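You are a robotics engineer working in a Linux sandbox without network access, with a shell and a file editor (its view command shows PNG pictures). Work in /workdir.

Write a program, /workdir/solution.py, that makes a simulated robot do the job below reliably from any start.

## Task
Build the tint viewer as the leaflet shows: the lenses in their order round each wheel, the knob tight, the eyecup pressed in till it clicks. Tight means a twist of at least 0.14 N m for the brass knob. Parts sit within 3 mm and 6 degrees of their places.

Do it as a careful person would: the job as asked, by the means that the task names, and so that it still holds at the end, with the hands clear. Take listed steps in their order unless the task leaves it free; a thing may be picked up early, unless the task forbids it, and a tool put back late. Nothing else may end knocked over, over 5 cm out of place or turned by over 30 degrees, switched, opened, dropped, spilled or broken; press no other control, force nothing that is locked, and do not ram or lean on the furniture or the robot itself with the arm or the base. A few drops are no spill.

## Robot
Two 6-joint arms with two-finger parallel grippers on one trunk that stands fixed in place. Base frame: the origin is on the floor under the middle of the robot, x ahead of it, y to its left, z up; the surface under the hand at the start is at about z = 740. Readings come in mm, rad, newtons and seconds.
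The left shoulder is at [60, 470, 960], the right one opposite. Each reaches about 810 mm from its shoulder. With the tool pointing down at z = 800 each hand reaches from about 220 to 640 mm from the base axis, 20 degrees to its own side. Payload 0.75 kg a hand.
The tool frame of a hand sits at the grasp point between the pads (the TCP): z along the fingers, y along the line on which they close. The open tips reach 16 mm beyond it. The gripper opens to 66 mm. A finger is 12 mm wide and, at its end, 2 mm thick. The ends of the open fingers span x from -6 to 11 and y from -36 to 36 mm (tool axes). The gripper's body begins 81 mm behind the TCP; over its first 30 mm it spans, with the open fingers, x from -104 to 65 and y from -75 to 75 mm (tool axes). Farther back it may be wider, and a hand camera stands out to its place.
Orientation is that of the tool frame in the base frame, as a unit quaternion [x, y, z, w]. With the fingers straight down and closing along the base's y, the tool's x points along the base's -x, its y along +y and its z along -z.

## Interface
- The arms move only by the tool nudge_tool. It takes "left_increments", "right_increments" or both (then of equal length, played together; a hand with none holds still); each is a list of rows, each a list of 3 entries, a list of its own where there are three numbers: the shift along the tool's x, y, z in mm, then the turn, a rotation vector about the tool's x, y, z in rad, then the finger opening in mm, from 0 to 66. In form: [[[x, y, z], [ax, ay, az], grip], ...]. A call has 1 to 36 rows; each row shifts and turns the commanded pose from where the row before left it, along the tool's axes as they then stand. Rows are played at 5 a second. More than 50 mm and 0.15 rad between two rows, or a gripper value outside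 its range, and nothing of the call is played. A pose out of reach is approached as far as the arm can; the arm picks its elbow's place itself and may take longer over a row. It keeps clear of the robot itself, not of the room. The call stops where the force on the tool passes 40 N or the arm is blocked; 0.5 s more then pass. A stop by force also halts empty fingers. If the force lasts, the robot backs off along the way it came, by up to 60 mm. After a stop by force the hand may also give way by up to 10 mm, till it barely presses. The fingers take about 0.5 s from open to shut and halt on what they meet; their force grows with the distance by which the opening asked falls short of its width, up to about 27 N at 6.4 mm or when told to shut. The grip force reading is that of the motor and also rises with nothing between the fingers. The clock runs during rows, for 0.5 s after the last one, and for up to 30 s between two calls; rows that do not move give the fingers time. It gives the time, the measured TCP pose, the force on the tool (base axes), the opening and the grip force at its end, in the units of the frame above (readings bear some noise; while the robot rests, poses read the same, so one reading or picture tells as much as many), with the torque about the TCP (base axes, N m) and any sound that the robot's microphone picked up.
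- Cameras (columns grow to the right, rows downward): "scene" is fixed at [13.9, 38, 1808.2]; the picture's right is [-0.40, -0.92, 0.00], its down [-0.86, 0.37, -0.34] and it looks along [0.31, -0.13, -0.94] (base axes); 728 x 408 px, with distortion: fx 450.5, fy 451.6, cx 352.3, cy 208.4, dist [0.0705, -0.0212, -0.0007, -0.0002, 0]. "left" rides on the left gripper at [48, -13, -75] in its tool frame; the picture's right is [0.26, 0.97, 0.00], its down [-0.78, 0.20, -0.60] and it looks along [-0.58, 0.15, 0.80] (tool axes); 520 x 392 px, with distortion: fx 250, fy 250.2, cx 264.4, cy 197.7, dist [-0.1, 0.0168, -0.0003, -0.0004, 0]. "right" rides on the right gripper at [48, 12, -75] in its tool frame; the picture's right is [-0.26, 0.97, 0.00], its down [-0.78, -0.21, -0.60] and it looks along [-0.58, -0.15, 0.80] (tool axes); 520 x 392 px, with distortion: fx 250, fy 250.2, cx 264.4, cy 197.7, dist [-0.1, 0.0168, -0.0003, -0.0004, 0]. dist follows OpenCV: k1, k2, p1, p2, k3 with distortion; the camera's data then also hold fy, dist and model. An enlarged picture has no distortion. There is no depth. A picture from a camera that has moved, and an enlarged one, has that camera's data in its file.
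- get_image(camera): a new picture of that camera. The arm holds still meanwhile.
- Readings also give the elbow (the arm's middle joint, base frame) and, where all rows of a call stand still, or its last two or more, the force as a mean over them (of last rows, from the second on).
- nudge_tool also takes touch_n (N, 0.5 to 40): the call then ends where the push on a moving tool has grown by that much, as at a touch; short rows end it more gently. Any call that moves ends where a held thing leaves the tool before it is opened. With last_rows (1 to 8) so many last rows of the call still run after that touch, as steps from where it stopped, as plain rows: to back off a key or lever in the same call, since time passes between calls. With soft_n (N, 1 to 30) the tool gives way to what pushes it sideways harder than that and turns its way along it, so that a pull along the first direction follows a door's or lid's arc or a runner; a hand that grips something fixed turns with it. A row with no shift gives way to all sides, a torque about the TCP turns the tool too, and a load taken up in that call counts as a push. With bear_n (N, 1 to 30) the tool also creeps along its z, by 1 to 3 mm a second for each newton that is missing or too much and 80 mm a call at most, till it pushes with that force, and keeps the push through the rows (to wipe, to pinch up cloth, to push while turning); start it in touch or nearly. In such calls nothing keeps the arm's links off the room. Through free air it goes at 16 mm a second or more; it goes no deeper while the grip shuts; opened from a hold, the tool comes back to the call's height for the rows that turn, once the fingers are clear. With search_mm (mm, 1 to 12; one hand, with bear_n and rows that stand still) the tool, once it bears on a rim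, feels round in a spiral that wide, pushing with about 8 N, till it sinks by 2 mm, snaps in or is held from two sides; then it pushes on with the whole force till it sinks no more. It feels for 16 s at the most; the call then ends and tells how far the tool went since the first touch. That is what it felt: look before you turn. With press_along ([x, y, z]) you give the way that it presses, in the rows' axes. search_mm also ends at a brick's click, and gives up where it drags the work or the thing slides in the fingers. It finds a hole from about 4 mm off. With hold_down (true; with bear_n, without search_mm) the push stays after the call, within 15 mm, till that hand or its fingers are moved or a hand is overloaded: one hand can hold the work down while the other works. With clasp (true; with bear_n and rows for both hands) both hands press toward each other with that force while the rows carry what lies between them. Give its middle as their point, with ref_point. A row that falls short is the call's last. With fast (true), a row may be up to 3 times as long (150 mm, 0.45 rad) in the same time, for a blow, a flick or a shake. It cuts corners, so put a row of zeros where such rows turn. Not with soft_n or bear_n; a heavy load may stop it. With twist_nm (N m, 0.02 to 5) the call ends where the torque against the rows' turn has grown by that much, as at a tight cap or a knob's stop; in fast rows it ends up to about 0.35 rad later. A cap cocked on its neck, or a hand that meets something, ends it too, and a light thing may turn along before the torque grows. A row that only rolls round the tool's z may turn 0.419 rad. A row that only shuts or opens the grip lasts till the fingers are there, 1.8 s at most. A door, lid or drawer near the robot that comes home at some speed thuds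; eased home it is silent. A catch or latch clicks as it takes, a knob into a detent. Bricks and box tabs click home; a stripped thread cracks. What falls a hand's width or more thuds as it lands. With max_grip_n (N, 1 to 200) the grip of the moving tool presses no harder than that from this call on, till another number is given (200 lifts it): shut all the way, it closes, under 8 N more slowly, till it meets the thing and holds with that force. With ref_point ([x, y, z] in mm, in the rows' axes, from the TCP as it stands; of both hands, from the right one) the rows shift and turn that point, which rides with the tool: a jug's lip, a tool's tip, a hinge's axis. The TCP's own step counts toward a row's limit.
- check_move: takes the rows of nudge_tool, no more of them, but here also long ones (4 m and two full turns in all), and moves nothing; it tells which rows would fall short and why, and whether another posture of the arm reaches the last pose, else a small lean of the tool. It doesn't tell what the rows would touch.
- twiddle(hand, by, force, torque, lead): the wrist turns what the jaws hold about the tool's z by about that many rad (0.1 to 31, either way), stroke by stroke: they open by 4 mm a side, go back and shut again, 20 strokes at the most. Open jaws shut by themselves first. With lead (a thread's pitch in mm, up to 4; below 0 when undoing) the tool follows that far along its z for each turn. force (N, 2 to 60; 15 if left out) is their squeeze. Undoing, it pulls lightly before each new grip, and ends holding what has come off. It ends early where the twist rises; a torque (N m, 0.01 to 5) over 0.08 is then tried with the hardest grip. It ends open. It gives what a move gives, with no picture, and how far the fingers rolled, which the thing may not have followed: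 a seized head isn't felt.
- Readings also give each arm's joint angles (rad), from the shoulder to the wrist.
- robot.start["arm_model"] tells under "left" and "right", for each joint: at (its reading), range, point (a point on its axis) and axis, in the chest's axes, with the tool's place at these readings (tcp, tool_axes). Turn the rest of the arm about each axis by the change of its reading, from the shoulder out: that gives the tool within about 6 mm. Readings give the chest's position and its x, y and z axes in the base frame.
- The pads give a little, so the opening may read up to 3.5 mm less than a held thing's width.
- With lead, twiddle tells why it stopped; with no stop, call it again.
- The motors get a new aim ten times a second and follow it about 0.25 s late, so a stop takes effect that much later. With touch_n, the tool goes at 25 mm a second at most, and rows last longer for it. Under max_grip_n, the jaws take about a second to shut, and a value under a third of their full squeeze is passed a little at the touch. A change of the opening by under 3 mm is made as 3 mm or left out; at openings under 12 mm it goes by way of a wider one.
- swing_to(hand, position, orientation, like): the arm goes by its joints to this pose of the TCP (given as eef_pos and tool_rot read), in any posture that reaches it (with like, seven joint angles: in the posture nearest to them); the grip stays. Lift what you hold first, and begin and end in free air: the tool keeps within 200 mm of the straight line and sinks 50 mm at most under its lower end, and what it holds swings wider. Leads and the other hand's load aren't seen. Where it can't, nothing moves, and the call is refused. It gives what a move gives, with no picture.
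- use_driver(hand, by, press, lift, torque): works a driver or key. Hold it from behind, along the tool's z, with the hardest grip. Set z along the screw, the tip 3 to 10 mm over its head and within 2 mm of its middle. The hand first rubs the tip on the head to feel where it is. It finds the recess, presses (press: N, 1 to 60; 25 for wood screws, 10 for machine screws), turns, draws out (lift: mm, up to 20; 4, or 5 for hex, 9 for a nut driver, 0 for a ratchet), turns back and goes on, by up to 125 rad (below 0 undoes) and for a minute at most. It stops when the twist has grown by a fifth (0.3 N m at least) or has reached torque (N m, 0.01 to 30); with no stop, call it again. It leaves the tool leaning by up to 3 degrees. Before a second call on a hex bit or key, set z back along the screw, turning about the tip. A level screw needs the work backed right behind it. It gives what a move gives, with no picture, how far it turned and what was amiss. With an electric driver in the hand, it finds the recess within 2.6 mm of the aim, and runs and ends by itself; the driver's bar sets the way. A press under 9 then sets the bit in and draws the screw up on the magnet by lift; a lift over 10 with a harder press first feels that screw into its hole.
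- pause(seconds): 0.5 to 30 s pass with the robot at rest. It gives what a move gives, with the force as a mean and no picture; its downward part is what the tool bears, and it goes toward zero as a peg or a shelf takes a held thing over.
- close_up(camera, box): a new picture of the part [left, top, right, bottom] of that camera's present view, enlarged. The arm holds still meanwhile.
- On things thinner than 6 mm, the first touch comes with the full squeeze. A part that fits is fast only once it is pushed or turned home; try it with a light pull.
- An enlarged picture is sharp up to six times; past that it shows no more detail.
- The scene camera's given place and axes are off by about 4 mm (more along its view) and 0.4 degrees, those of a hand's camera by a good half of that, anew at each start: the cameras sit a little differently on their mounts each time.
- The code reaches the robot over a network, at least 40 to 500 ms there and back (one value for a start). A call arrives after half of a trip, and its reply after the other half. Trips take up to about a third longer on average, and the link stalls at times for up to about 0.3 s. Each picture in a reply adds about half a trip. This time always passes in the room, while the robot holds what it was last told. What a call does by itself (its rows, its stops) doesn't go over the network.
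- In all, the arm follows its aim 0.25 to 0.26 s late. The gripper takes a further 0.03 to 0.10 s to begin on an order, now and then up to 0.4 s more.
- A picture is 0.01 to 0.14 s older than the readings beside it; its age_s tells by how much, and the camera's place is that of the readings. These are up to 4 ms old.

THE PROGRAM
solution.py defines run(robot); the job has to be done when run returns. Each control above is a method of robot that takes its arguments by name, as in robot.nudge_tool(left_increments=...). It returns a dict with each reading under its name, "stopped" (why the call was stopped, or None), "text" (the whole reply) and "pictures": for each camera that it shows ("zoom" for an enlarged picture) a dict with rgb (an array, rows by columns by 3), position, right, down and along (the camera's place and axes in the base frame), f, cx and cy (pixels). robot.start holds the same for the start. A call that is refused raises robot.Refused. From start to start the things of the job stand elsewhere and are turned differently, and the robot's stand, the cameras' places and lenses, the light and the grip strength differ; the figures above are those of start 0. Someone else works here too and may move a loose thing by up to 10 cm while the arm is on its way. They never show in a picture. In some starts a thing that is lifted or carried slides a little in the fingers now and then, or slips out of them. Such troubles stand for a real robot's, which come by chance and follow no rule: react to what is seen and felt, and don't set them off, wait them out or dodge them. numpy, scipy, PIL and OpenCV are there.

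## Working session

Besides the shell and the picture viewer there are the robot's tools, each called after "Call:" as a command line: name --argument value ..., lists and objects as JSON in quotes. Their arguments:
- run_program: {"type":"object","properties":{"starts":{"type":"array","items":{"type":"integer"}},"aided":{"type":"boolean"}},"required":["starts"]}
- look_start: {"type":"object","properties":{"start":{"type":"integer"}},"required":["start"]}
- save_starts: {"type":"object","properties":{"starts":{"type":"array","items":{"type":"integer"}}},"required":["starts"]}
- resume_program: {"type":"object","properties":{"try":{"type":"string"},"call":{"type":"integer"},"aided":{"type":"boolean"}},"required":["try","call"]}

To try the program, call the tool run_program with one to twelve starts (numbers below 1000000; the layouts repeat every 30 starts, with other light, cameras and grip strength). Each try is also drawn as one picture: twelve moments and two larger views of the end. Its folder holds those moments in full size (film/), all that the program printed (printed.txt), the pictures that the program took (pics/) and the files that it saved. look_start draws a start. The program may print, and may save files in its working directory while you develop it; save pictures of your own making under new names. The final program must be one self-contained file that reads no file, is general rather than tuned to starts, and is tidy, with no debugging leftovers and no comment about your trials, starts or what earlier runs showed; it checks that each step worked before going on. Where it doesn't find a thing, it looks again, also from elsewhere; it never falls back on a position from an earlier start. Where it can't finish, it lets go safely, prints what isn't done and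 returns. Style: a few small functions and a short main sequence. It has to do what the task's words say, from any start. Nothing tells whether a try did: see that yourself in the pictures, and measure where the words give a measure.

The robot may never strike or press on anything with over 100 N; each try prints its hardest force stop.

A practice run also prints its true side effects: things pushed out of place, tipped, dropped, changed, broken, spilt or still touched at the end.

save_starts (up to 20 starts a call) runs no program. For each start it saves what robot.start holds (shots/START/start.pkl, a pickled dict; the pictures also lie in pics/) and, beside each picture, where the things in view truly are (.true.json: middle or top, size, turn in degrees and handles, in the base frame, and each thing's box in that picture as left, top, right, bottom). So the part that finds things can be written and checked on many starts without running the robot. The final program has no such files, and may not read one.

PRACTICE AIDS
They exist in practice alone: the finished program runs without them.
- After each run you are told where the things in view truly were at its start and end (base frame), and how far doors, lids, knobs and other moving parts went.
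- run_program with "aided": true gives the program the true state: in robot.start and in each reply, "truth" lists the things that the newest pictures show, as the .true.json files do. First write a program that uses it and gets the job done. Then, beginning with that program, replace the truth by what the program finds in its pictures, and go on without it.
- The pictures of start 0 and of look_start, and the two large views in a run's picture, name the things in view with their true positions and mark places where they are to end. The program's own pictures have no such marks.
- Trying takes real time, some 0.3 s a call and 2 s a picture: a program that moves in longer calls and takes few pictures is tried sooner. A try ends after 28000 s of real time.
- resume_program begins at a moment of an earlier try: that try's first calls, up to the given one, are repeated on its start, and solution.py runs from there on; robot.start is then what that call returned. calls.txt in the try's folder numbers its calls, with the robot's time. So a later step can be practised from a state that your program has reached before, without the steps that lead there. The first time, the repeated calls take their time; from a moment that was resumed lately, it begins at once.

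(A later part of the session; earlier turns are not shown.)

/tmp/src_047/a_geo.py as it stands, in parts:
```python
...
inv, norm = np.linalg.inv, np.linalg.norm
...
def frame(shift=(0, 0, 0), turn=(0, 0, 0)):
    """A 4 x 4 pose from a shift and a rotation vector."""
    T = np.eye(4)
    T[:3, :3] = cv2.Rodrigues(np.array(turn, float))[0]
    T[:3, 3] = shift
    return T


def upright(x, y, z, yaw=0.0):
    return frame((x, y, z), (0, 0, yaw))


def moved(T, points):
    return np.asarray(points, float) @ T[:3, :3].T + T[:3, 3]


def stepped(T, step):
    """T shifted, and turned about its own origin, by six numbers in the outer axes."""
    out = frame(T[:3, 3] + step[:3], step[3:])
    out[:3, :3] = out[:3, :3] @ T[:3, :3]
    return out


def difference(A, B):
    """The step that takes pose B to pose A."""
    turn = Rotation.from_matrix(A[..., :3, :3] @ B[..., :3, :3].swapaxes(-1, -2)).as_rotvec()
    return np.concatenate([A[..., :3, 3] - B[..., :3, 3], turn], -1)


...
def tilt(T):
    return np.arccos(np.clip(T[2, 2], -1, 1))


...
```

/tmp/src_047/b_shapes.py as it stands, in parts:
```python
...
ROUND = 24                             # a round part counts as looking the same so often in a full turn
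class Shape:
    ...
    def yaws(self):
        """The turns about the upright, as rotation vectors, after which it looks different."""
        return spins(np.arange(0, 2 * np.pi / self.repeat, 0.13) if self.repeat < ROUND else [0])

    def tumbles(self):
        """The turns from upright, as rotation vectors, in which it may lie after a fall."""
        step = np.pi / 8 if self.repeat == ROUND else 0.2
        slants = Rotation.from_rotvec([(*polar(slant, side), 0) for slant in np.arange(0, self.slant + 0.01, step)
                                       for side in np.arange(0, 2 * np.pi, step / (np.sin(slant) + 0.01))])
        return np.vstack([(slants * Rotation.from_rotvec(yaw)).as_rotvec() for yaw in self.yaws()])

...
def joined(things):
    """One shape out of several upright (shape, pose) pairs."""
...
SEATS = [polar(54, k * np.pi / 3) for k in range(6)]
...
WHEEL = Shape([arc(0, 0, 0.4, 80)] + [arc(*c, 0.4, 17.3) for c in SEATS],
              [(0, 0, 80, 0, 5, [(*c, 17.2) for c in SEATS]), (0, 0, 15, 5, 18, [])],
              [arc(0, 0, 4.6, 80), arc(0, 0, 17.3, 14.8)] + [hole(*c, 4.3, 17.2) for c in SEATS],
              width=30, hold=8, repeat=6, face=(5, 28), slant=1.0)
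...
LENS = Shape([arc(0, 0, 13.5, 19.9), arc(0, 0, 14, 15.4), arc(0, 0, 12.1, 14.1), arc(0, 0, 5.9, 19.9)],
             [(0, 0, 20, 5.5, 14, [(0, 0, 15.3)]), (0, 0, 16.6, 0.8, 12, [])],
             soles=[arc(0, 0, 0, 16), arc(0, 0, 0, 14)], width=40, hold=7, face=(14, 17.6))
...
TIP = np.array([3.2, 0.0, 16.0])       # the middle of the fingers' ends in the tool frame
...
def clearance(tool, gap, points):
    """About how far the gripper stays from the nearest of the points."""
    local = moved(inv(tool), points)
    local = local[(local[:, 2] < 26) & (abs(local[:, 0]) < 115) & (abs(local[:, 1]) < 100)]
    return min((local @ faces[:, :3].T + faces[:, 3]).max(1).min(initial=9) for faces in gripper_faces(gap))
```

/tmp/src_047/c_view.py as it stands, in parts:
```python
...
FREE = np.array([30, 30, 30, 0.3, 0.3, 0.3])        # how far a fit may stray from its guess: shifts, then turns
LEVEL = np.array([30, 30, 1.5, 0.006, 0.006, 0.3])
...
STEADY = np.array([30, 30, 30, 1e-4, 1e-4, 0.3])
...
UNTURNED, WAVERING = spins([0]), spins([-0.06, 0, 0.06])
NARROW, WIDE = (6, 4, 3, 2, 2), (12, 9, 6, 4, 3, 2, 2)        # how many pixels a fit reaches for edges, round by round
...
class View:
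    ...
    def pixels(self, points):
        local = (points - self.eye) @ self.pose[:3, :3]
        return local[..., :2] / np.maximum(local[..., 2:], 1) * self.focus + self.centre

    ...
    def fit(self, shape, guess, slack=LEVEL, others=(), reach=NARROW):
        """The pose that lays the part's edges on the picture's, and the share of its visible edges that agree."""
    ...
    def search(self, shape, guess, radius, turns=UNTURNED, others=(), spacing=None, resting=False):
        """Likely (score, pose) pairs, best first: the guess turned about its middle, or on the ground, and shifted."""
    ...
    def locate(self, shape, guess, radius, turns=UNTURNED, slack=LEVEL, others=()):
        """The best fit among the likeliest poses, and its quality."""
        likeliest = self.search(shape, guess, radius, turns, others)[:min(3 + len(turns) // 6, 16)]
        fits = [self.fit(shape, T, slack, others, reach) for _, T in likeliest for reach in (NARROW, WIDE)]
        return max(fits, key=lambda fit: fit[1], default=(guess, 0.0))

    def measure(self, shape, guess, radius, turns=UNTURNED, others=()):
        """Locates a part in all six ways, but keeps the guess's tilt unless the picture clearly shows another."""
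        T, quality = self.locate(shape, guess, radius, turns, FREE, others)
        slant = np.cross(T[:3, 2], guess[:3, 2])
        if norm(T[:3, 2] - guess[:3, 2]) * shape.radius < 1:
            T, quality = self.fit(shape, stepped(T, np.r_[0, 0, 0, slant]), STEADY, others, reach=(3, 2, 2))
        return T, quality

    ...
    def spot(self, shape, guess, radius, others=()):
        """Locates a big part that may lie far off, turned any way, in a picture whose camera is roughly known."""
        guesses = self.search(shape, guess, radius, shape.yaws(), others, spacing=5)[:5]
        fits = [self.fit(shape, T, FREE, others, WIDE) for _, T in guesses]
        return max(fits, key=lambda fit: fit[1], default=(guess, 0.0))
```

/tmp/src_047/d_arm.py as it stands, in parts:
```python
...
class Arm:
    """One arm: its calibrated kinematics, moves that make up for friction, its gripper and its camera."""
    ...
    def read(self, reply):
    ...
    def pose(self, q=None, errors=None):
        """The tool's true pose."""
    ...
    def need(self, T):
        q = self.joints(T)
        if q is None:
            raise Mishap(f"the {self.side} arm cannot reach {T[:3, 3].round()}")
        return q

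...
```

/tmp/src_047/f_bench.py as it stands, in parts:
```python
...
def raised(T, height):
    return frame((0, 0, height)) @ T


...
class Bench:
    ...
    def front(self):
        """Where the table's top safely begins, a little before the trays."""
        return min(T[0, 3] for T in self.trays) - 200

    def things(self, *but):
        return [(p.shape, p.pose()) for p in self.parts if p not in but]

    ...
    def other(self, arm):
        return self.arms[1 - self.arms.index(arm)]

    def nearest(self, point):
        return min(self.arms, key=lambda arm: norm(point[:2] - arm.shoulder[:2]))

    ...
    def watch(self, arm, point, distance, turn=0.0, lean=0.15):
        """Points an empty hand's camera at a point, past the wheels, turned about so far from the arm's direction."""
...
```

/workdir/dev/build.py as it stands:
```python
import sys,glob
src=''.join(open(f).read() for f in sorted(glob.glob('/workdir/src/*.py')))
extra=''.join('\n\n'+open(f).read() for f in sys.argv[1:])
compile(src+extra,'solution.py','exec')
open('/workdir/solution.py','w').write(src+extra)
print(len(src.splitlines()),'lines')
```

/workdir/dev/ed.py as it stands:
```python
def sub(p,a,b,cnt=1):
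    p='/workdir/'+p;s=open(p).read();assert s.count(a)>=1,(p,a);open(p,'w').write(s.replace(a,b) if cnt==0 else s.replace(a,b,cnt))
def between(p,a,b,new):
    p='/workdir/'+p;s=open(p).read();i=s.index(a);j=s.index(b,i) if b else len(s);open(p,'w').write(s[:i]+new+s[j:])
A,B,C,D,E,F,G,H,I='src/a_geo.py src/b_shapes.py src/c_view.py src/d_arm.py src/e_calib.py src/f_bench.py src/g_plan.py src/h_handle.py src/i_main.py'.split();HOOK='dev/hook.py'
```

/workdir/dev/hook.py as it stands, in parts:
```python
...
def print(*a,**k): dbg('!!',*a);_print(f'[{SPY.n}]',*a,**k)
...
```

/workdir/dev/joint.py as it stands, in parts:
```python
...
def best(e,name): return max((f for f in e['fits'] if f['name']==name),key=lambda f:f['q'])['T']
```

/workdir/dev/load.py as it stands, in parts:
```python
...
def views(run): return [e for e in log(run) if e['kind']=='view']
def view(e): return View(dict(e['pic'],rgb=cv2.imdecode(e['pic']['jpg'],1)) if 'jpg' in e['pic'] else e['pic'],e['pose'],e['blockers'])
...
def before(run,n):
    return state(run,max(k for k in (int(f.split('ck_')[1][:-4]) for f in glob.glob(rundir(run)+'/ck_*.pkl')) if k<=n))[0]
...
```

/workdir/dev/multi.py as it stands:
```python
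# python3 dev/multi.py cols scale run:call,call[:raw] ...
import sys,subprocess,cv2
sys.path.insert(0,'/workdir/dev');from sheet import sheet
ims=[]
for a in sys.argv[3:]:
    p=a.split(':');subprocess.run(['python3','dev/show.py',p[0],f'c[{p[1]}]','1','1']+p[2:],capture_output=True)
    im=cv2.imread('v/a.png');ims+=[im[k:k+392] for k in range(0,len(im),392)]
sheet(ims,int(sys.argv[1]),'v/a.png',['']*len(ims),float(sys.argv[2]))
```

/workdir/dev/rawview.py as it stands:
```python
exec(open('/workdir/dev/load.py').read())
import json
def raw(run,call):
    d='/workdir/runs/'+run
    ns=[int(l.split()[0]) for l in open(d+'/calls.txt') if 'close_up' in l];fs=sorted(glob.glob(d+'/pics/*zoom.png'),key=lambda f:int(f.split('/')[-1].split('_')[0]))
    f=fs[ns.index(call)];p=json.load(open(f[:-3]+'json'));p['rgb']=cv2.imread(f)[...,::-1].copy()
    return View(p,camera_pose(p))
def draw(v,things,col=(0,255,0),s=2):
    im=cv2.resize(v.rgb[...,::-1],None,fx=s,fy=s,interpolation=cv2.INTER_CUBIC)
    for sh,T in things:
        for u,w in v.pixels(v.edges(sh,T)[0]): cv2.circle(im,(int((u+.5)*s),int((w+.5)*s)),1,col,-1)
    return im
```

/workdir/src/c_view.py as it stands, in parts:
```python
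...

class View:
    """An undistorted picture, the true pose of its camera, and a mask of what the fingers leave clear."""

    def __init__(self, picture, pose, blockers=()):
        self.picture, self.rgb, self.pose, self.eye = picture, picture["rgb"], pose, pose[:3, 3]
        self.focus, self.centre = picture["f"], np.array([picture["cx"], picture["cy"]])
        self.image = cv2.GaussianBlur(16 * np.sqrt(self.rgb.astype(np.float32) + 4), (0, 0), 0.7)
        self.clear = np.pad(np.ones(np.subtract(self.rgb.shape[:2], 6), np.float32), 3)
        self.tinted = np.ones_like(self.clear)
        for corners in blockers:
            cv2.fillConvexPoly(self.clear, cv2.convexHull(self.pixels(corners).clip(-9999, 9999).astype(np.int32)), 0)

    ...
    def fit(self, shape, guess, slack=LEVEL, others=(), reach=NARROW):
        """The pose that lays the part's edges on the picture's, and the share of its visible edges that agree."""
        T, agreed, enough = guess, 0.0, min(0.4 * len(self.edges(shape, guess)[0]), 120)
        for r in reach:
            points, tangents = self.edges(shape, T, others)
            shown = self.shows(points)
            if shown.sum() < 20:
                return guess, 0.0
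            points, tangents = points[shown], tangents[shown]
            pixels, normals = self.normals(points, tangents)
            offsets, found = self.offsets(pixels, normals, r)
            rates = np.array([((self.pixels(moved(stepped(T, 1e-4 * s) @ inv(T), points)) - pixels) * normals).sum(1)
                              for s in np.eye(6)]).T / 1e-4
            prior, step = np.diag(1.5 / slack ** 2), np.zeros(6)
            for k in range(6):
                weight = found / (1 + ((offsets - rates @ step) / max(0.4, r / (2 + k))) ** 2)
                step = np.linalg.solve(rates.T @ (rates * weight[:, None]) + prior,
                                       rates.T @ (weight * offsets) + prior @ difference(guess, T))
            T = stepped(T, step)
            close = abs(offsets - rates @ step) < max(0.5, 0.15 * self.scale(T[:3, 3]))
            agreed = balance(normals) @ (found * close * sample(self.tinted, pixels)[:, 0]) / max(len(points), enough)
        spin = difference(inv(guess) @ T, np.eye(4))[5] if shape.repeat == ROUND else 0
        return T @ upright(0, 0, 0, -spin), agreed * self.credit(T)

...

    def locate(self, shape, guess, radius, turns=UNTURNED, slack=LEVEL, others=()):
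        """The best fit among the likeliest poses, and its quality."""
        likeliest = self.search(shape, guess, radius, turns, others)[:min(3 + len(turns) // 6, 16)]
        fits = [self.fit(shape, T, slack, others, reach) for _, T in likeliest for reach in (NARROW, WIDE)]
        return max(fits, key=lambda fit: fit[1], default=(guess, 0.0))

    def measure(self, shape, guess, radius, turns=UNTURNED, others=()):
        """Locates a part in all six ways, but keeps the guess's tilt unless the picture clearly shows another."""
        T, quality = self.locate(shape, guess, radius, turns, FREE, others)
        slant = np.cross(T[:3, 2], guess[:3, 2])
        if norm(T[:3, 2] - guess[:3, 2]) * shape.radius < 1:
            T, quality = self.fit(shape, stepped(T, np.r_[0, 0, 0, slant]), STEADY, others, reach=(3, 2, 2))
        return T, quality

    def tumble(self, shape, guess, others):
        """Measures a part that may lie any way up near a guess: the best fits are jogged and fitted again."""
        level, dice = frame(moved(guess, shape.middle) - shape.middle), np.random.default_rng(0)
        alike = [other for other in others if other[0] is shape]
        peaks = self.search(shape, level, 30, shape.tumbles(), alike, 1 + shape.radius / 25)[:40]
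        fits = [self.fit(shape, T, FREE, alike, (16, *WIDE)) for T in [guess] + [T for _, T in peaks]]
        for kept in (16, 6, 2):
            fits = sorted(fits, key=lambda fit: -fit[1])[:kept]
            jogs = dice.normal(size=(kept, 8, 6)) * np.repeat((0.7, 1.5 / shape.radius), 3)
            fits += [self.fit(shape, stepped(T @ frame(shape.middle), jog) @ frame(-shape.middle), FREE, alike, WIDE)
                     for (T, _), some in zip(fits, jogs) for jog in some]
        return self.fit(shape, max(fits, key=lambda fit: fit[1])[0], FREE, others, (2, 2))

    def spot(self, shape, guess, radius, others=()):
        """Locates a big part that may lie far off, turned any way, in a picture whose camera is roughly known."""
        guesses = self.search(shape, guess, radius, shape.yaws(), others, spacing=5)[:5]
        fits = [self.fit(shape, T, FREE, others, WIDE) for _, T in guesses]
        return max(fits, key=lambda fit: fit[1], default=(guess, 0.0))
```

View /workdir/v/a.png

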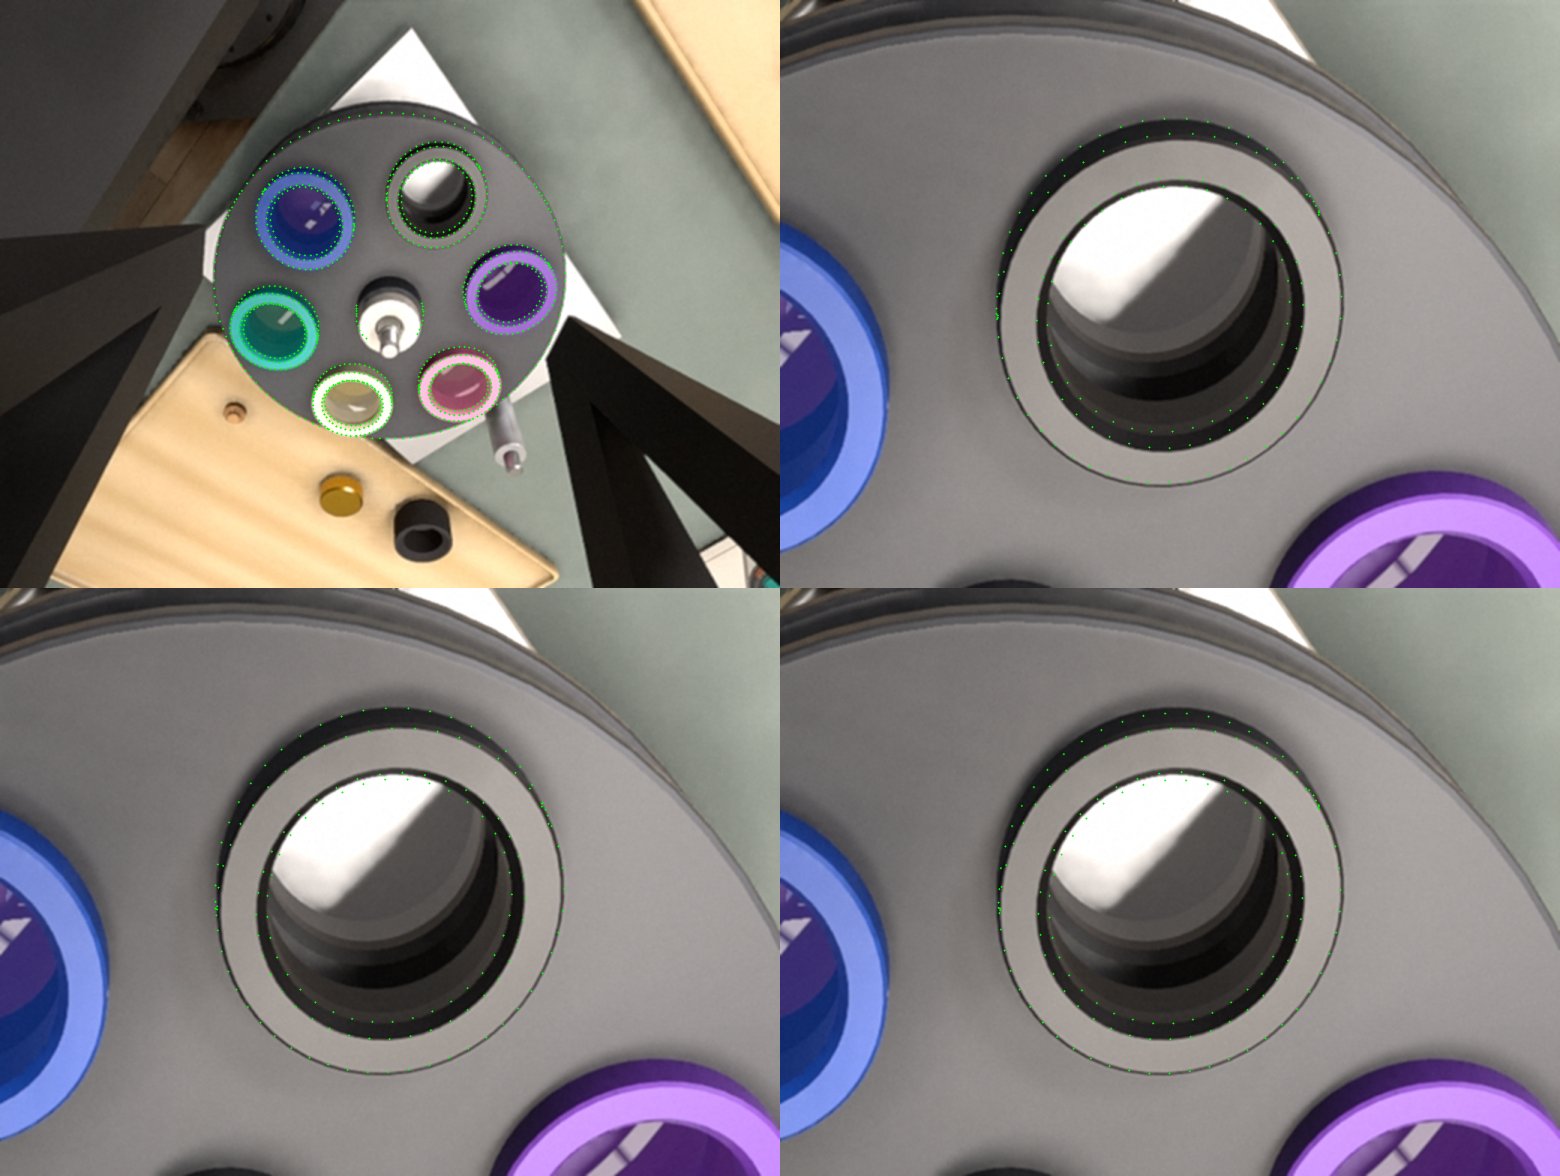

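```bash
cd /workdir && cat > dev/fuzz_watch.py <<'E'
exec(open('/workdir/dev/load.py').read())
run=sorted(glob.glob('runs/044_start*'))[int(sys.argv[1]) if len(sys.argv)>1 else 0].split('/')[-1]
b=before(run,650);rng=np.random.default_rng(0);print(run,b.base.pose()[:3,3],b.front())
pts=np.vstack([moved(T,s.skin) for s,T in b.things()])
PATH=[]
def go(s,*poses,**k):
    q=s.q
    for g in [s.need(T) for T in poses]:
        PATH.extend(s.pose(np.linspace(q,g,12)));q=g
    s.q=q
Arm.go=go
import collections;C=collections.Counter();ex=collections.defaultdict(list)
for i in range(500):
    p=np.r_[rng.uniform(b.front()+10,b.front()+390),rng.uniform(-470,470),750];a=b.nearest(p)
    d,turn,lean=[(240,rng.uniform(-2.7,2.7),.15),(370,rng.uniform(-1,1),0)][i%4==0]
    PATH.clear()
    try: b.watch(a,p,d,turn,lean)
    except Mishap as m: k=['unreach']
    else:
        cam=a.pose()@a.camera;l=moved(inv(cam),p);ray=p-cam[:3,3];tip=moved(inv(a.camera),TIP)
        off=np.arccos(min(1,l@tip/norm(l)/norm(tip)));el=np.arcsin(-ray[2]/norm(ray))
        k=['off']*int(off>0.3)+['graze']*int(el<0.4)+['close']*int(min(clearance(P,66.,pts) for P in PATH)<8) or ['ok']
    for x in k: C[x]+=1;ex[x].append((p[:2].round().tolist(),d,round(turn,1)))
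print(C)
for k,v in ex.items():
    if k!='ok': print(k,v[:8])
E
time python3 dev/fuzz_watch.py
```

```text
044_start180 [296.11 -93.11 755.69] 212.84638153857026
Counter({'ok': 497, 'close': 2, 'unreach': 1})
unreach [([595.0, 70.0], 240, 2.6)]
close [([538.0, 22.0], 240, 2.5), ([569.0, 416.0], 240, 1.6)]
real	0m14.262s
user	0m13.418s
sys	0m0.065s
```

```bash
cd /workdir && cat > /tmp/test.py <<'E'
def test(robot):
    s=robot.start
    print({k:v for k,v in s.items() if k.startswith('left')})
    robot.get_image(camera='left');robot.close_up(camera='scene',box=[220,130,420,280])
    r=robot.pause(seconds=0.5);print({k:v for k,v in r.items() if k.startswith('left')})
E
python3 dev/build.py dev/hook.py /tmp/test.py
```

```text
1791 lines
```

Call:
resume_program --try "047_start23" --call 675

```text
start 23: the program ran to its end; ended at 1250 s after 3 calls; force stops 0; side effects: tint wheel0 is still touched; picture: runs/048_start23/film.png
truly, at the start (base frame, mm): tint viewer base middle [409.0, 57.0, 787.0], turned -98.0 degrees; white spacer middle [289.0, 234.0, 755.0], turned -90.0 degrees; white spacer middle [359.0, 234.0, 755.0], turned -90.0 degrees; white spacer middle [289.0, -94.0, 755.0], turned -90.0 degrees; lens wheel middle [483.0, 380.0, 754.0], turned -90.0 degrees; red tint lens middle [343.0, -235.0, 752.0], turned -78.0 degrees; orange tint lens middle [287.0, 432.0, 752.0], turned -90.0 degrees; yellow tint lens middle [303.0, -350.0, 749.0], turned -91.0 degrees; green tint lens middle [357.0, 296.0, 752.0], turned -90.0 degrees; brown tint lens middle [287.0, 364.0, 752.0], turned -90.0 degrees; grey tint lens middle [357.0, -292.0, 752.0], turned -90.0 degrees; lens wheel middle [483.0, -240.0, 754.0], turned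 -90.0 degrees; blue tint lens middle [357.0, 432.0, 752.0], turned -90.0 degrees; teal tint lens middle [287.0, -292.0, 752.0], turned -90.0 degrees; cream tint lens middle [357.0, 364.0, 752.0], turned -90.0 degrees; pink tint lens middle [357.0, -156.0, 752.0], turned -90.0 degrees
truly, at the end (base frame, mm): tint viewer base middle [311.0, 40.0, 787.0], turned -97.0 degrees; white spacer middle [291.0, 42.0, 812.0], turned -110.0 degrees; lens wheel middle [291.0, 42.0, 799.0], turned -153.0 degrees; red tint lens middle [237.0, 47.0, 770.0], turned -110.0 degrees; grey tint lens middle [269.0, 91.0, 770.0], turned -96.0 degrees; lens wheel middle [291.0, 42.0, 773.0], turned -35.0 degrees; blue tint lens middle [237.0, 45.0, 794.0], turned -33.0 degrees; teal tint lens middle [262.0, -3.0, 798.0], turned -61.0 degrees; cream tint lens middle [315.0, -6.0, 801.0], turned -139.0 degrees; pink tint lens middle [345.0, 39.0, 800.0], turned -138.0 degrees; purple tint lens middle [321.0, 87.0, 796.0], turned -153.0 degrees; black tint lens middle [267.0, 90.0, 793.0], turned -108.0 degrees; blue bridge plate middle [489.0, 235.0, 758.0], turned -90.0 degrees; brass knob middle [383.0, -101.0, 753.0], turned -165.0 degrees; black eyecup middle [444.0, -82.0, 759.0], turned -146.0 degrees; bridge tray middle [407.0, 333.0, 747.0], turned -90.0 degrees
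[0] {'left_eef_pos': [269.1, 82.3, 809.5], 'left_tool_rot': [0.439, 0.897, -0.019, 0.048], 'left_ft_force': [-6.8, 12.1, 36.3], 'left_torque': [0.14, 0.72, -0.04], 'left_finger_gap': 53.8, 'left_finger_force': 0.1, 'left_joint angles': [1.089, 0.473, 0.0, 1.789, -0.038, 0.778, 0.204], 'left_elbow': [147.9, 302.1, 1199.9], "left joints allow a turn about the tool's z of": [3.142, -2.793]}
[3] {'left_eef_pos': [269.1, 82.2, 809.5], 'left_tool_rot': [0.439, 0.897, -0.019, 0.048], 'left_ft_force': [-7.8, 11.5, 34.8], 'left_mean force': [-7.36, 11.78, 35.89], 'left_torque': [0.16, 0.76, -0.1], 'left_finger_gap': 53.8, 'left_finger_force': 0.0, 'left_joint angles': [1.089, 0.473, 0.0, 1.789, -0.038, 0.778, 0.204], 'left_elbow': [147.9, 302.1, 1199.9]}
[3] real 20 s, cpu 1 s
```

```bash
cd /workdir && python3 dev/build.py >/dev/null; cat > /tmp/t1.py <<'E'
exec(open('/workdir/dev/rawview.py').read())
ims=[]
S=upright(270,87,788)
for c in (667,669,684,700,710,718,720):
    v=raw('047_start23',c)
    d=v.pose[:3,:3]@np.r_[(np.array([260,210])-v.centre)/v.focus,1];p=v.eye+d*(797-v.eye[2])/d[2];S=upright(*p[:2],788)
    fits=[v.fit(LENS,T,FREE,(),r) for dz in (-6,-3,0,3,6) for _,T in v.search(LENS,raised(S,dz),15)[:3] for r in (NARROW,WIDE)]
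    fits.sort(key=lambda f:-f[1]);seen=[]
    for T,q in fits:
        if q>0.4 and all(norm(T[:3,3]-s)>1 for s in seen): seen.append(T[:3,3]);print(c,T[:3,3],T[:3,2],round(q,2))
    ims.append(draw(v,[(LENS,fits[0][0])]))
cv2.imwrite('v/a.png',cv2.resize(np.vstack([np.hstack(ims[1:3]),np.hstack(ims[3:5])]),None,fx=.75,fy=.75,interpolation=cv2.INTER_AREA))
E
python3 /tmp/t1.py
```

```text
667 [269.11  87.7  789.14] [ 0.04 -0.03  1.  ] 0.73
669 [269.02  87.84 788.38] [-0.01  0.02  1.  ] 0.89
669 [268.25  87.73 789.83] [0.02 0.09 1.  ] 0.52
669 [269.08  87.69 784.03] [ 0.04 -0.02  1.  ] 0.42
684 [265.42  85.   789.22] [-0.01  0.02  1.  ] 0.93
684 [265.4   84.78 784.88] [ 0.06 -0.07  1.  ] 0.44
684 [262.58  86.88 794.36] [0.07 0.02 1.  ] 0.41
700 [270.02  87.66 788.56] [-0.    0.02  1.  ] 0.91
700 [269.85  88.84 790.55] [-0.07 -0.02  1.  ] 0.56
710 [277.5   89.65 785.01] [0.01 0.08 1.  ] 0.91
710 [279.49  89.58 781.94] [-0.08  0.03  1.  ] 0.41
710 [278.07  89.35 783.84] [ 0.04 -0.03  1.  ] 0.41
718 [275.36  88.27 789.45] [-0.    0.02  1.  ] 0.86
720 [275.35  88.48 789.78] [-0.    0.02  1.  ] 0.92
720 [277.11  87.18 787.03] [-0.03  0.02  1.  ] 0.63
```

View /workdir/v/a.png

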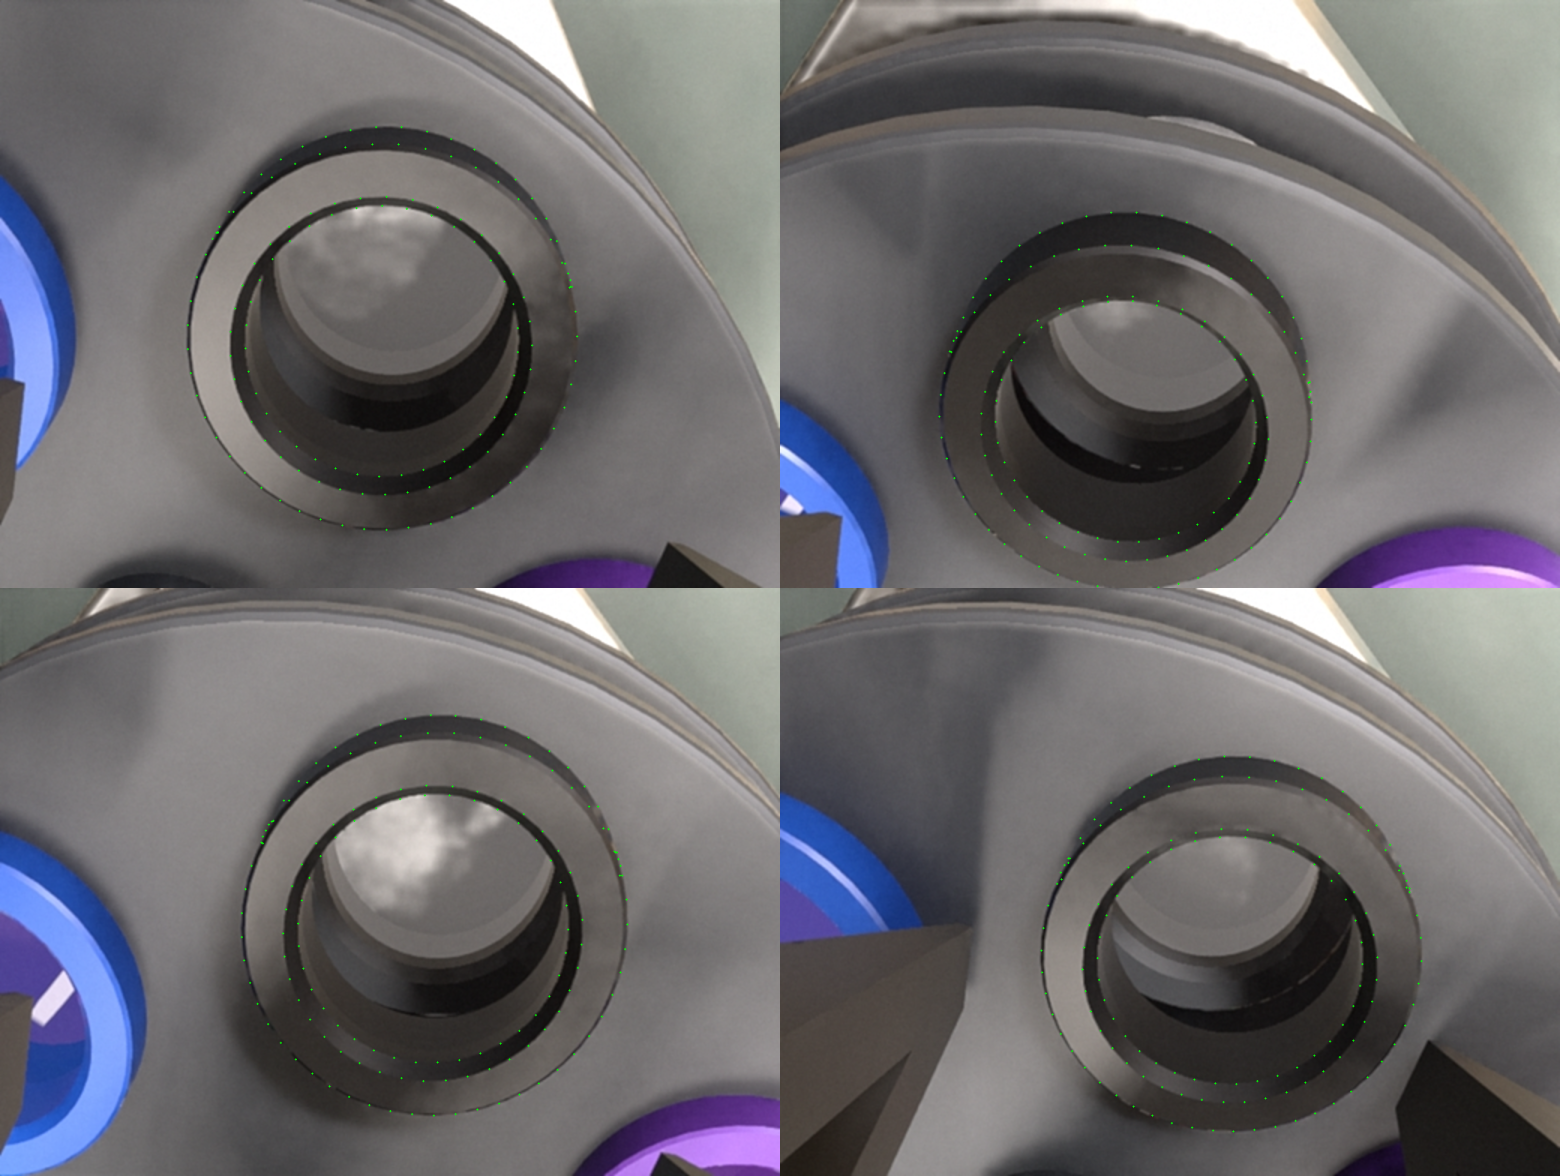

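```bash
cd /workdir && cat > /tmp/t1.py <<'E'
exec(open('/workdir/dev/rawview.py').read())
rng=np.random.default_rng(0)
v=raw('047_start23',667);v2=raw('047_start23',669)
for k in range(14):
    S=stepped(upright(269,87.8,788.4),np.r_[rng.normal(size=3)*1.0,-0.02,-0.01,0])
    T,q=v.measure(LENS,S,12);T2,q2=v2.measure(LENS,T,12)
    print(T[:3,3],T[:3,2],round(q,2),'|',T2[:3,3],T2[:3,2],round(q2,2))
E
python3 /tmp/t1.py; python3 dev/stats.py 044 5 | grep -v '^-'
```

```text
[269.11  87.7  789.12] [ 0.04 -0.03  1.  ] 0.74 | [269.01  87.84 788.38] [-0.01  0.01  1.  ] 0.89
[269.09  87.71 789.18] [ 0.04 -0.03  1.  ] 0.72 | [269.02  87.84 788.37] [-0.01  0.01  1.  ] 0.89
[269.09  87.7  789.17] [ 0.04 -0.03  1.  ] 0.72 | [269.02  87.84 788.38] [-0.01  0.02  1.  ] 0.89
[269.09  87.71 789.18] [ 0.04 -0.03  1.  ] 0.74 | [269.01  87.84 788.39] [-0.01  0.02  1.  ] 0.89
[269.6   87.24 789.14] [-0.01  0.02  1.  ] 0.94 | [269.09  87.77 788.3 ] [-0.01  0.02  1.  ] 0.92
[269.11  87.7  789.14] [ 0.04 -0.03  1.  ] 0.73 | [269.02  87.84 788.38] [-0.01  0.02  1.  ] 0.89
[269.62  87.24 789.08] [-0.01  0.02  1.  ] 0.93 | [269.08  87.76 788.31] [-0.01  0.02  1.  ] 0.92
[269.08  87.69 789.18] [ 0.04 -0.03  1.  ] 0.72 | [269.01  87.84 788.38] [-0.01  0.01  1.  ] 0.89
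[269.11  87.72 789.14] [ 0.04 -0.03  1.  ] 0.72 | [269.02  87.84 788.38] [-0.01  0.01  1.  ] 0.89
[269.11  87.71 789.13] [ 0.04 -0.03  1.  ] 0.74 | [269.    87.84 788.4 ] [-0.    0.02  1.  ] 0.89
[269.09  87.7  789.18] [ 0.04 -0.03  1.  ] 0.72 | [269.02  87.84 788.37] [-0.01  0.02  1.  ] 0.89
[269.11  87.71 789.14] [ 0.04 -0.03  1.  ] 0.73 | [269.01  87.84 788.39] [-0.    0.02  1.  ] 0.89
[269.11  87.7  789.13] [ 0.04 -0.03  1.  ] 0.73 | [269.01  87.84 788.39] [-0.    0.02  1.  ] 0.89
[269.09  87.7  789.18] [ 0.04 -0.03  1.  ] 0.72 | [269.02  87.84 788.38] [-0.01  0.02  1.  ] 0.89
hold bridge 16 med 0.84 0.64@197/744 0.68@190/633 0.71@186/892 0.75@194/641 0.83@181/735
hold check 1 med 0.91 0.91@197/905
hold eyecup 14 med 0.93 0.86@195/718 0.87@199/725 0.89@198/935 0.9@188/855 0.91@194/776
hold knob 12 med 0.91 0.86@188/768 0.88@186/917 0.88@198/847 0.9@184/716 0.9@194/666
hold lens 150 med 0.9 0.51@198/245 0.6@198/243 0.79@180/248 0.79@181/590 0.8@180/387
hold spacer 37 med 0.93 0.84@188/435 0.84@192/181 0.86@198/490 0.87@181/658 0.87@184/379
hold wheel 31 med 0.8 0.71@192/219 0.74@180/218 0.74@186/212 0.74@188/221 0.74@194/212
sight BRIDGE 45 med 0.85 0.58@197/756 0.69@180/749 0.72@186/888 0.72@190/629 0.73@192/642
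sight EYECUP 42 med 0.94 0.85@188/851 0.89@186/997 0.89@195/727 0.89@195/735 0.91@180/851
sight KNOB 144 med 0.88 0.76@190/699 0.78@186/976 0.78@188/796 0.78@190/686 0.8@190/692
sight LENS 763 med 0.92 0.15@180/289 0.24@188/285 0.25@197/499 0.28@181/232 0.55@181/470
sight SPACER 111 med 0.92 0.82@180/180 0.83@186/822 0.83@192/171 0.84@186/368 0.84@192/199
sight WHEEL 92 med 0.86 0.58@186/229 0.62@192/235 0.67@188/238 0.7@186/448 0.72@180/235
under 420 med 0.71 0.0@180/502 0.0@181/659 0.0@186/432 0.0@186/463 0.0@186/521
work 508 med 0.7 0.22@188/222 0.23@186/213 0.25@194/213 0.26@192/220 0.27@195/204
```

```bash
cd /workdir && cat > /tmp/t1.py <<'E'
exec(open('/workdir/dev/rawview.py').read())
rng=np.random.default_rng(0)
v=raw('047_start23',666)
full=joined([(WHEEL,np.eye(4))]+[(LENS,upright(*c,0)) for c in SEATS])
d=v.pose[:3,:3]@np.r_[(np.array([255,205])-v.centre)/v.focus,1];p=v.eye+d*(790-v.eye[2])/d[2]
W,q=v.spot(full,frame(p),40);W,q=v.locate(full,W,10,WAVERING,FREE)
v=raw('047_start23',667);v2=raw('047_start23',669)
L=min([upright(*c,0) for c in SEATS],key=lambda S:norm(v.pixels((W@S)[:3,3])-(260,196)))
for k in range(16):
    V=stepped(W,np.r_[rng.normal(size=3)*1.0,0,0,0]);o=[(WHEEL,V),(WHEEL,raised(V,-26)),(LENS,raised(V@L,-26))]
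    T,q=v.measure(LENS,V@L,12,others=o);T2,q2=v2.measure(LENS,T,12,others=o)
    print(T[:3,3],T[:3,2],round(q,2),'|',T2[:3,3],T2[:3,2],round(q2,2))
E
python3 /tmp/t1.py
```

```text
[270.34  86.61 771.6 ] [ 0.17 -0.08  0.98] 0.62 | [264.7   92.19 774.5 ] [0.21 0.05 0.98] 0.35
[271.01  86.33 784.69] [-0.01  0.02  1.  ] 0.59 | [269.07  87.76 788.33] [-0.01  0.02  1.  ] 0.91
[271.01  86.32 784.67] [-0.01  0.02  1.  ] 0.58 | [269.06  87.77 788.35] [-0.01  0.02  1.  ] 0.92
[271.    86.33 784.73] [-0.01  0.02  1.  ] 0.6 | [269.07  87.76 788.33] [-0.01  0.02  1.  ] 0.9
[269.07  87.63 789.14] [ 0.04 -0.02  1.  ] 0.71 | [269.07  87.85 788.33] [-0.01  0.01  1.  ] 0.89
[271.    86.33 784.72] [-0.01  0.02  1.  ] 0.6 | [269.07  87.76 788.32] [-0.01  0.02  1.  ] 0.92
[269.06  87.63 789.16] [ 0.05 -0.02  1.  ] 0.71 | [269.07  87.85 788.33] [-0.01  0.01  1.  ] 0.89
[271.01  86.33 784.69] [-0.01  0.02  1.  ] 0.59 | [269.07  87.76 788.32] [-0.01  0.02  1.  ] 0.92
[271.01  86.32 784.69] [-0.01  0.02  1.  ] 0.59 | [269.07  87.76 788.33] [-0.01  0.02  1.  ] 0.91
[271.01  86.33 784.69] [-0.01  0.02  1.  ] 0.59 | [269.07  87.75 788.31] [-0.01  0.02  1.  ] 0.91
[271.    86.33 784.7 ] [-0.01  0.02  1.  ] 0.6 | [269.07  87.76 788.32] [-0.01  0.02  1.  ] 0.91
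[271.02  86.33 784.67] [-0.01  0.02  1.  ] 0.58 | [269.06  87.76 788.34] [-0.01  0.02  1.  ] 0.92
[271.01  86.33 784.68] [-0.01  0.02  1.  ] 0.6 | [269.06  87.76 788.35] [-0.01  0.02  1.  ] 0.92
[269.09  87.64 789.09] [ 0.04 -0.02  1.  ] 0.7 | [269.09  87.85 788.3 ] [-0.01  0.01  1.  ] 0.9
[271.01  86.33 784.69] [-0.01  0.02  1.  ] 0.6 | [269.06  87.76 788.35] [-0.01  0.02  1.  ] 0.92
[270.99  86.34 784.75] [-0.01  0.02  1.  ] 0.61 | [269.08  87.75 788.27] [-0.01  0.02  1.  ] 0.91
```

```bash
cd /workdir && cat > /tmp/e.py <<'E'
exec(open('/workdir/dev/ed.py').read())
sub(C,'''            points, tangents = points[shown], tangents[shown]
''','''            points, tangents = points[shown], tangents[shown]
            enough = max(enough, 0.9 * len(points))        # a fit must not gain by hiding behind other things
''')
sub(C,'''class View:''','''def best(fits, guess):
    """The best of some (pose, quality) pairs."""
    return max(fits, key=lambda fit: fit[1], default=(guess, 0.0))


class View:''')
between(C,'    def locate(self',None,'''    def locate(self, shape, guess, radius, turns=UNTURNED, slack=LEVEL, others=()):
        """The best fit among the likeliest poses, and its quality."""
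        likeliest = self.search(shape, guess, radius, turns, others)[:min(3 + len(turns) // 6, 16)]
        return best([self.fit(shape, T, slack, others, reach) for _, T in likeliest for reach in (NARROW, WIDE)], guess)

    def jogged(self, shape, T, others, reach):
        """Fits from eight poses close around T, to get out of a false fit."""
        jogs = self.dice.normal(size=(8, 6)) * np.repeat((0.7, 1.5 / shape.radius), 3)
        return [self.fit(shape, stepped(T @ frame(shape.middle), jog) @ frame(-shape.middle), FREE, others, reach)
                for jog in jogs]

    def measure(self, shape, guess, radius, turns=UNTURNED, others=()):
        """Locates a part in all six ways, but keeps the guess's tilt unless the picture clearly shows another."""
        T, quality = self.locate(shape, guess, radius, turns, FREE, others)
        for reach in (NARROW, WIDE, NARROW):
            if 0.35 < quality < 0.8:
                T, quality = best([(T, quality), *self.jogged(shape, T, others, reach)], guess)
        slant = np.cross(T[:3, 2], guess[:3, 2])
        if norm(T[:3, 2] - guess[:3, 2]) * shape.radius < 1:
            T, quality = self.fit(shape, stepped(T, np.r_[0, 0, 0, slant]), STEADY, others, reach=(3, 2, 2))
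        return T, quality

    def tumble(self, shape, guess, others):
        """Measures a part that may lie any way up near a guess."""
        level = frame(moved(guess, shape.middle) - shape.middle)
        alike = [other for other in others if other[0] is shape]
        peaks = self.search(shape, level, 30, shape.tumbles(), alike, 1 + shape.radius / 25)[:40]
        fits = [self.fit(shape, T, FREE, alike, (16, *WIDE)) for T in [guess] + [T for _, T in peaks]]
        for kept in (16, 6, 2):
            fits = sorted(fits, key=lambda fit: -fit[1])[:kept]
            fits += [fit for T, _ in fits for fit in self.jogged(shape, T, alike, WIDE)]
        return self.fit(shape, best(fits, guess)[0], FREE, others, (2, 2))

    def spot(self, shape, guess, radius, others=()):
        """Locates a big part that may lie far off, turned any way, in a picture whose camera is roughly known."""
        guesses = self.search(shape, guess, radius, shape.yaws(), others, spacing=5)[:5]
        return best([self.fit(shape, T, FREE, others, WIDE) for _, T in guesses], guess)
''')
sub(C,'''        self.tinted = np.ones_like(self.clear)
''','''        self.tinted, self.dice = np.ones_like(self.clear), np.random.default_rng(0)
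''')
E
python3 /tmp/e.py; time python3 /tmp/t1.py
```

```text
[269.11  87.71 789.1 ] [ 0.04 -0.03  1.  ] 0.75 | [269.01  87.84 788.38] [-0.01  0.02  1.  ] 0.91
[269.58  87.23 789.15] [-0.01  0.02  1.  ] 0.94 | [269.08  87.76 788.31] [-0.01  0.02  1.  ] 0.91
[269.6   87.22 789.09] [-0.01  0.02  1.  ] 0.93 | [269.07  87.76 788.3 ] [-0.01  0.02  1.  ] 0.91
[269.59  87.23 789.13] [-0.01  0.02  1.  ] 0.92 | [269.08  87.76 788.29] [-0.01  0.02  1.  ] 0.89
[269.6   87.23 789.11] [-0.01  0.02  1.  ] 0.91 | [269.08  87.75 788.28] [-0.01  0.02  1.  ] 0.89
[269.59  87.23 789.14] [-0.01  0.02  1.  ] 0.94 | [269.09  87.77 788.29] [-0.01  0.02  1.  ] 0.88
[269.59  87.23 789.14] [-0.01  0.02  1.  ] 0.94 | [269.08  87.77 788.29] [-0.01  0.02  1.  ] 0.87
[269.59  87.23 789.13] [-0.01  0.02  1.  ] 0.92 | [269.08  87.77 788.31] [-0.01  0.02  1.  ] 0.91
[269.59  87.23 789.14] [-0.01  0.02  1.  ] 0.94 | [269.09  87.77 788.29] [-0.01  0.02  1.  ] 0.89
[269.61  87.22 789.13] [-0.01  0.02  1.  ] 0.94 | [269.08  87.77 788.31] [-0.01  0.02  1.  ] 0.87
[269.59  87.23 789.14] [-0.01  0.02  1.  ] 0.94 | [269.09  87.77 788.28] [-0.01  0.02  1.  ] 0.87
[269.61  87.23 789.09] [-0.01  0.02  1.  ] 0.93 | [269.08  87.76 788.31] [-0.01  0.02  1.  ] 0.92
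[269.61  87.22 789.13] [-0.01  0.02  1.  ] 0.93 | [269.08  87.77 788.3 ] [-0.01  0.02  1.  ] 0.89
[269.6   87.23 789.13] [-0.01  0.02  1.  ] 0.91 | [269.09  87.77 788.27] [-0.01  0.02  1.  ] 0.88
[268.98  87.58 789.18] [ 0.05 -0.02  1.  ] 0.73 | [269.02  87.85 788.39] [-0.01  0.01  1.  ] 0.91
[269.59  87.23 789.14] [-0.01  0.02  1.  ] 0.94 | [269.09  87.76 788.3 ] [-0.01  0.02  1.  ] 0.94
real	0m11.354s
user	0m10.431s
sys	0m0.337s
```

```bash
cd /workdir && cat > dev/regress.py <<'E'
exec(open('/workdir/dev/load.py').read())
import re
for run in sys.argv[1:]:
  for d in sorted(glob.glob(f'runs/{run}_start*')):
    name=d.split('/')[-1];want={}
    for l in open(d+'/dbg.txt'):
        m=re.match(r'\[(\d+) \d+s\]   (sight|hold) .*?([\d.]+)( gap.*)?$',l)
        if m and float(m[3])<0.72: want[int(m[1])]=m[2]
    if not want: continue
    for e in views(name):
        if e['n'] in want and e['fits']:
            f=max(e['fits'],key=lambda f:f['q']);sh=globals()[f['name']];b=before(name,e['n']);g=e['fits'][0]['guess']
            o=[(s,T) for s,T in b.things() if not (s is sh and norm(T[:3,3]-g[:3,3])<20)]
            T,q=view(e).measure(sh,g,9,UNTURNED if sh.repeat==ROUND else WAVERING,o)
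            dd=difference(T,f['T'])
            print(name[9:],e['n'],want[e['n']],f['name'],'%.2f>%.2f'%(f['q'],q),*(( dd[:3].round(1),'tilt %.2f>%.2f'%(tilt(f['T']),tilt(T))) if q>0.4 and (norm(dd[:3])>0.7 or abs(tilt(T)-tilt(f['T']))>0.02) else ()))
E
(python3 dev/regress.py 044 > /tmp/r1 2>&1 & python3 dev/regress.py 043 > /tmp/r2 2>&1; wait); cat /tmp/r1 /tmp/r2 | paste - - | cut -c1-200
```

```text
180 289 sight LENS 0.15>0.15	180 581 sight LENS 0.67>0.70
180 749 sight BRIDGE 0.69>0.68	181 232 sight LENS 0.28>0.84 [ 6.3 -1.3 -2.8] tilt 0.03>0.00
181 470 sight LENS 0.55>0.97 [-1.4 -0.7  4.5] tilt 0.00>0.00	186 229 sight WHEEL 0.58>0.59
186 448 sight WHEEL 0.70>0.67	186 753 sight LENS 0.67>0.91 [ 0.5 -0.3 -0.2] tilt 0.06>0.00
186 892 hold BRIDGE 0.71>0.60	186 1040 sight LENS 0.69>0.73
188 238 sight WHEEL 0.67>0.65	188 282 sight LENS 0.62>0.85 [-0.   1.   2.3] tilt 0.01>0.00
188 285 sight LENS 0.24>0.20	188 489 sight LENS 0.60>0.84 [-0.9 -1.4  4. ] tilt 0.01>0.00
190 633 hold BRIDGE 0.68>0.69	192 219 hold WHEEL 0.71>0.69
192 235 sight WHEEL 0.62>0.58	197 499 sight LENS 0.25>0.23
197 744 hold BRIDGE 0.64>0.57	197 756 sight BRIDGE 0.58>0.58
197 893 sight LENS 0.61>0.79 [-1.7 -0.8  5. ] tilt 0.02>0.00	198 243 hold LENS 0.60>0.80 [11.3  5.3 -7.9] tilt 0.36>0.01
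198 245 hold LENS 0.51>0.80 [ 3.8  2.  -4.4] tilt 0.25>0.00	150 431 sight LENS 0.61>0.91 [0.3 0.5 0.1] tilt 0.06>0.00
153 216 hold WHEEL 0.71>0.68	153 232 sight WHEEL 0.65>0.61
155 202 sight WHEEL 0.15>0.26	159 470 sight LENS 0.66>0.97 [-2.4  1.1  4.9] tilt 0.00>0.00
159 472 sight LENS 0.61>0.82 [0.  1.2 2.7] tilt 0.01>0.00	159 505 sight LENS 0.62>0.93 [-1.6 -1.1  4.6] tilt 0.01>0.00
159 884 sight LENS 0.65>0.94 [-1.1  1.3  4.7] tilt 0.01>0.00	161 435 hold WHEEL 0.61>0.49
161 448 sight WHEEL 0.71>0.64	163 213 hold WHEEL 0.66>0.58
163 229 sight WHEEL 0.52>0.52	166 446 sight WHEEL 0.67>0.61
168 624 sight LENS 0.11>0.15	169 215 hold WHEEL 0.69>0.65
169 230 sight WHEEL 0.53>0.48	169 342 sight LENS 0.19>0.16
```

```bash
cd /workdir && python3 dev/multi.py 3 1.0 043_start163:229 043_start169:230 043_start161:435 044_start186:229 044_start197:744,756; grep -B3 -A3 '^\[230 ' runs/043_start169/dbg.txt | cut -c1-180
```

```text
[217 364s]   settle 0 [ 0.1 -0.1 -0.7] [ 0.  -0.2 -0.2]
[226 375s]   lower 74>73.3(0.1) 68>67.7(0.7) 62>61.9(1.1) 56>56.6(0.8) 50>50.2(0.4) 44>44.0(0.3) 32>31.3(0.3) 20>20.2(0.5) 8>6.6(1.1) -2>1.3(0.5) | [-0.2 -0.5  1.3] [-0.  -0.  -0.1
[227 376s]   grip 39 gap 38.6 [0.1 0.4 0.1] [0.1 0.  0. ]
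[230 379s]   sight WHEEL [-0.7 -0.7  1.2] [ 0.  -0.  -0.1] 0.53
[230 379s] == checkpoint step 7 green lens
[230 379s] route left lean 0.5 facing -90 -9 from [452. 200. 746.] to [434. -50. 764.] 
[233 389s]   sight LENS [ 0.1 -0.  -0.8] [-0.  0.  0.] 0.88
[239 396s]   settle 1 [-0.2  0.2 -0.2] [ 0.1  0.1 -0. ]
[240 396s]   sight LENS [-0.3 -0.3  0. ] [-0.  0.  0.] 0.89
```

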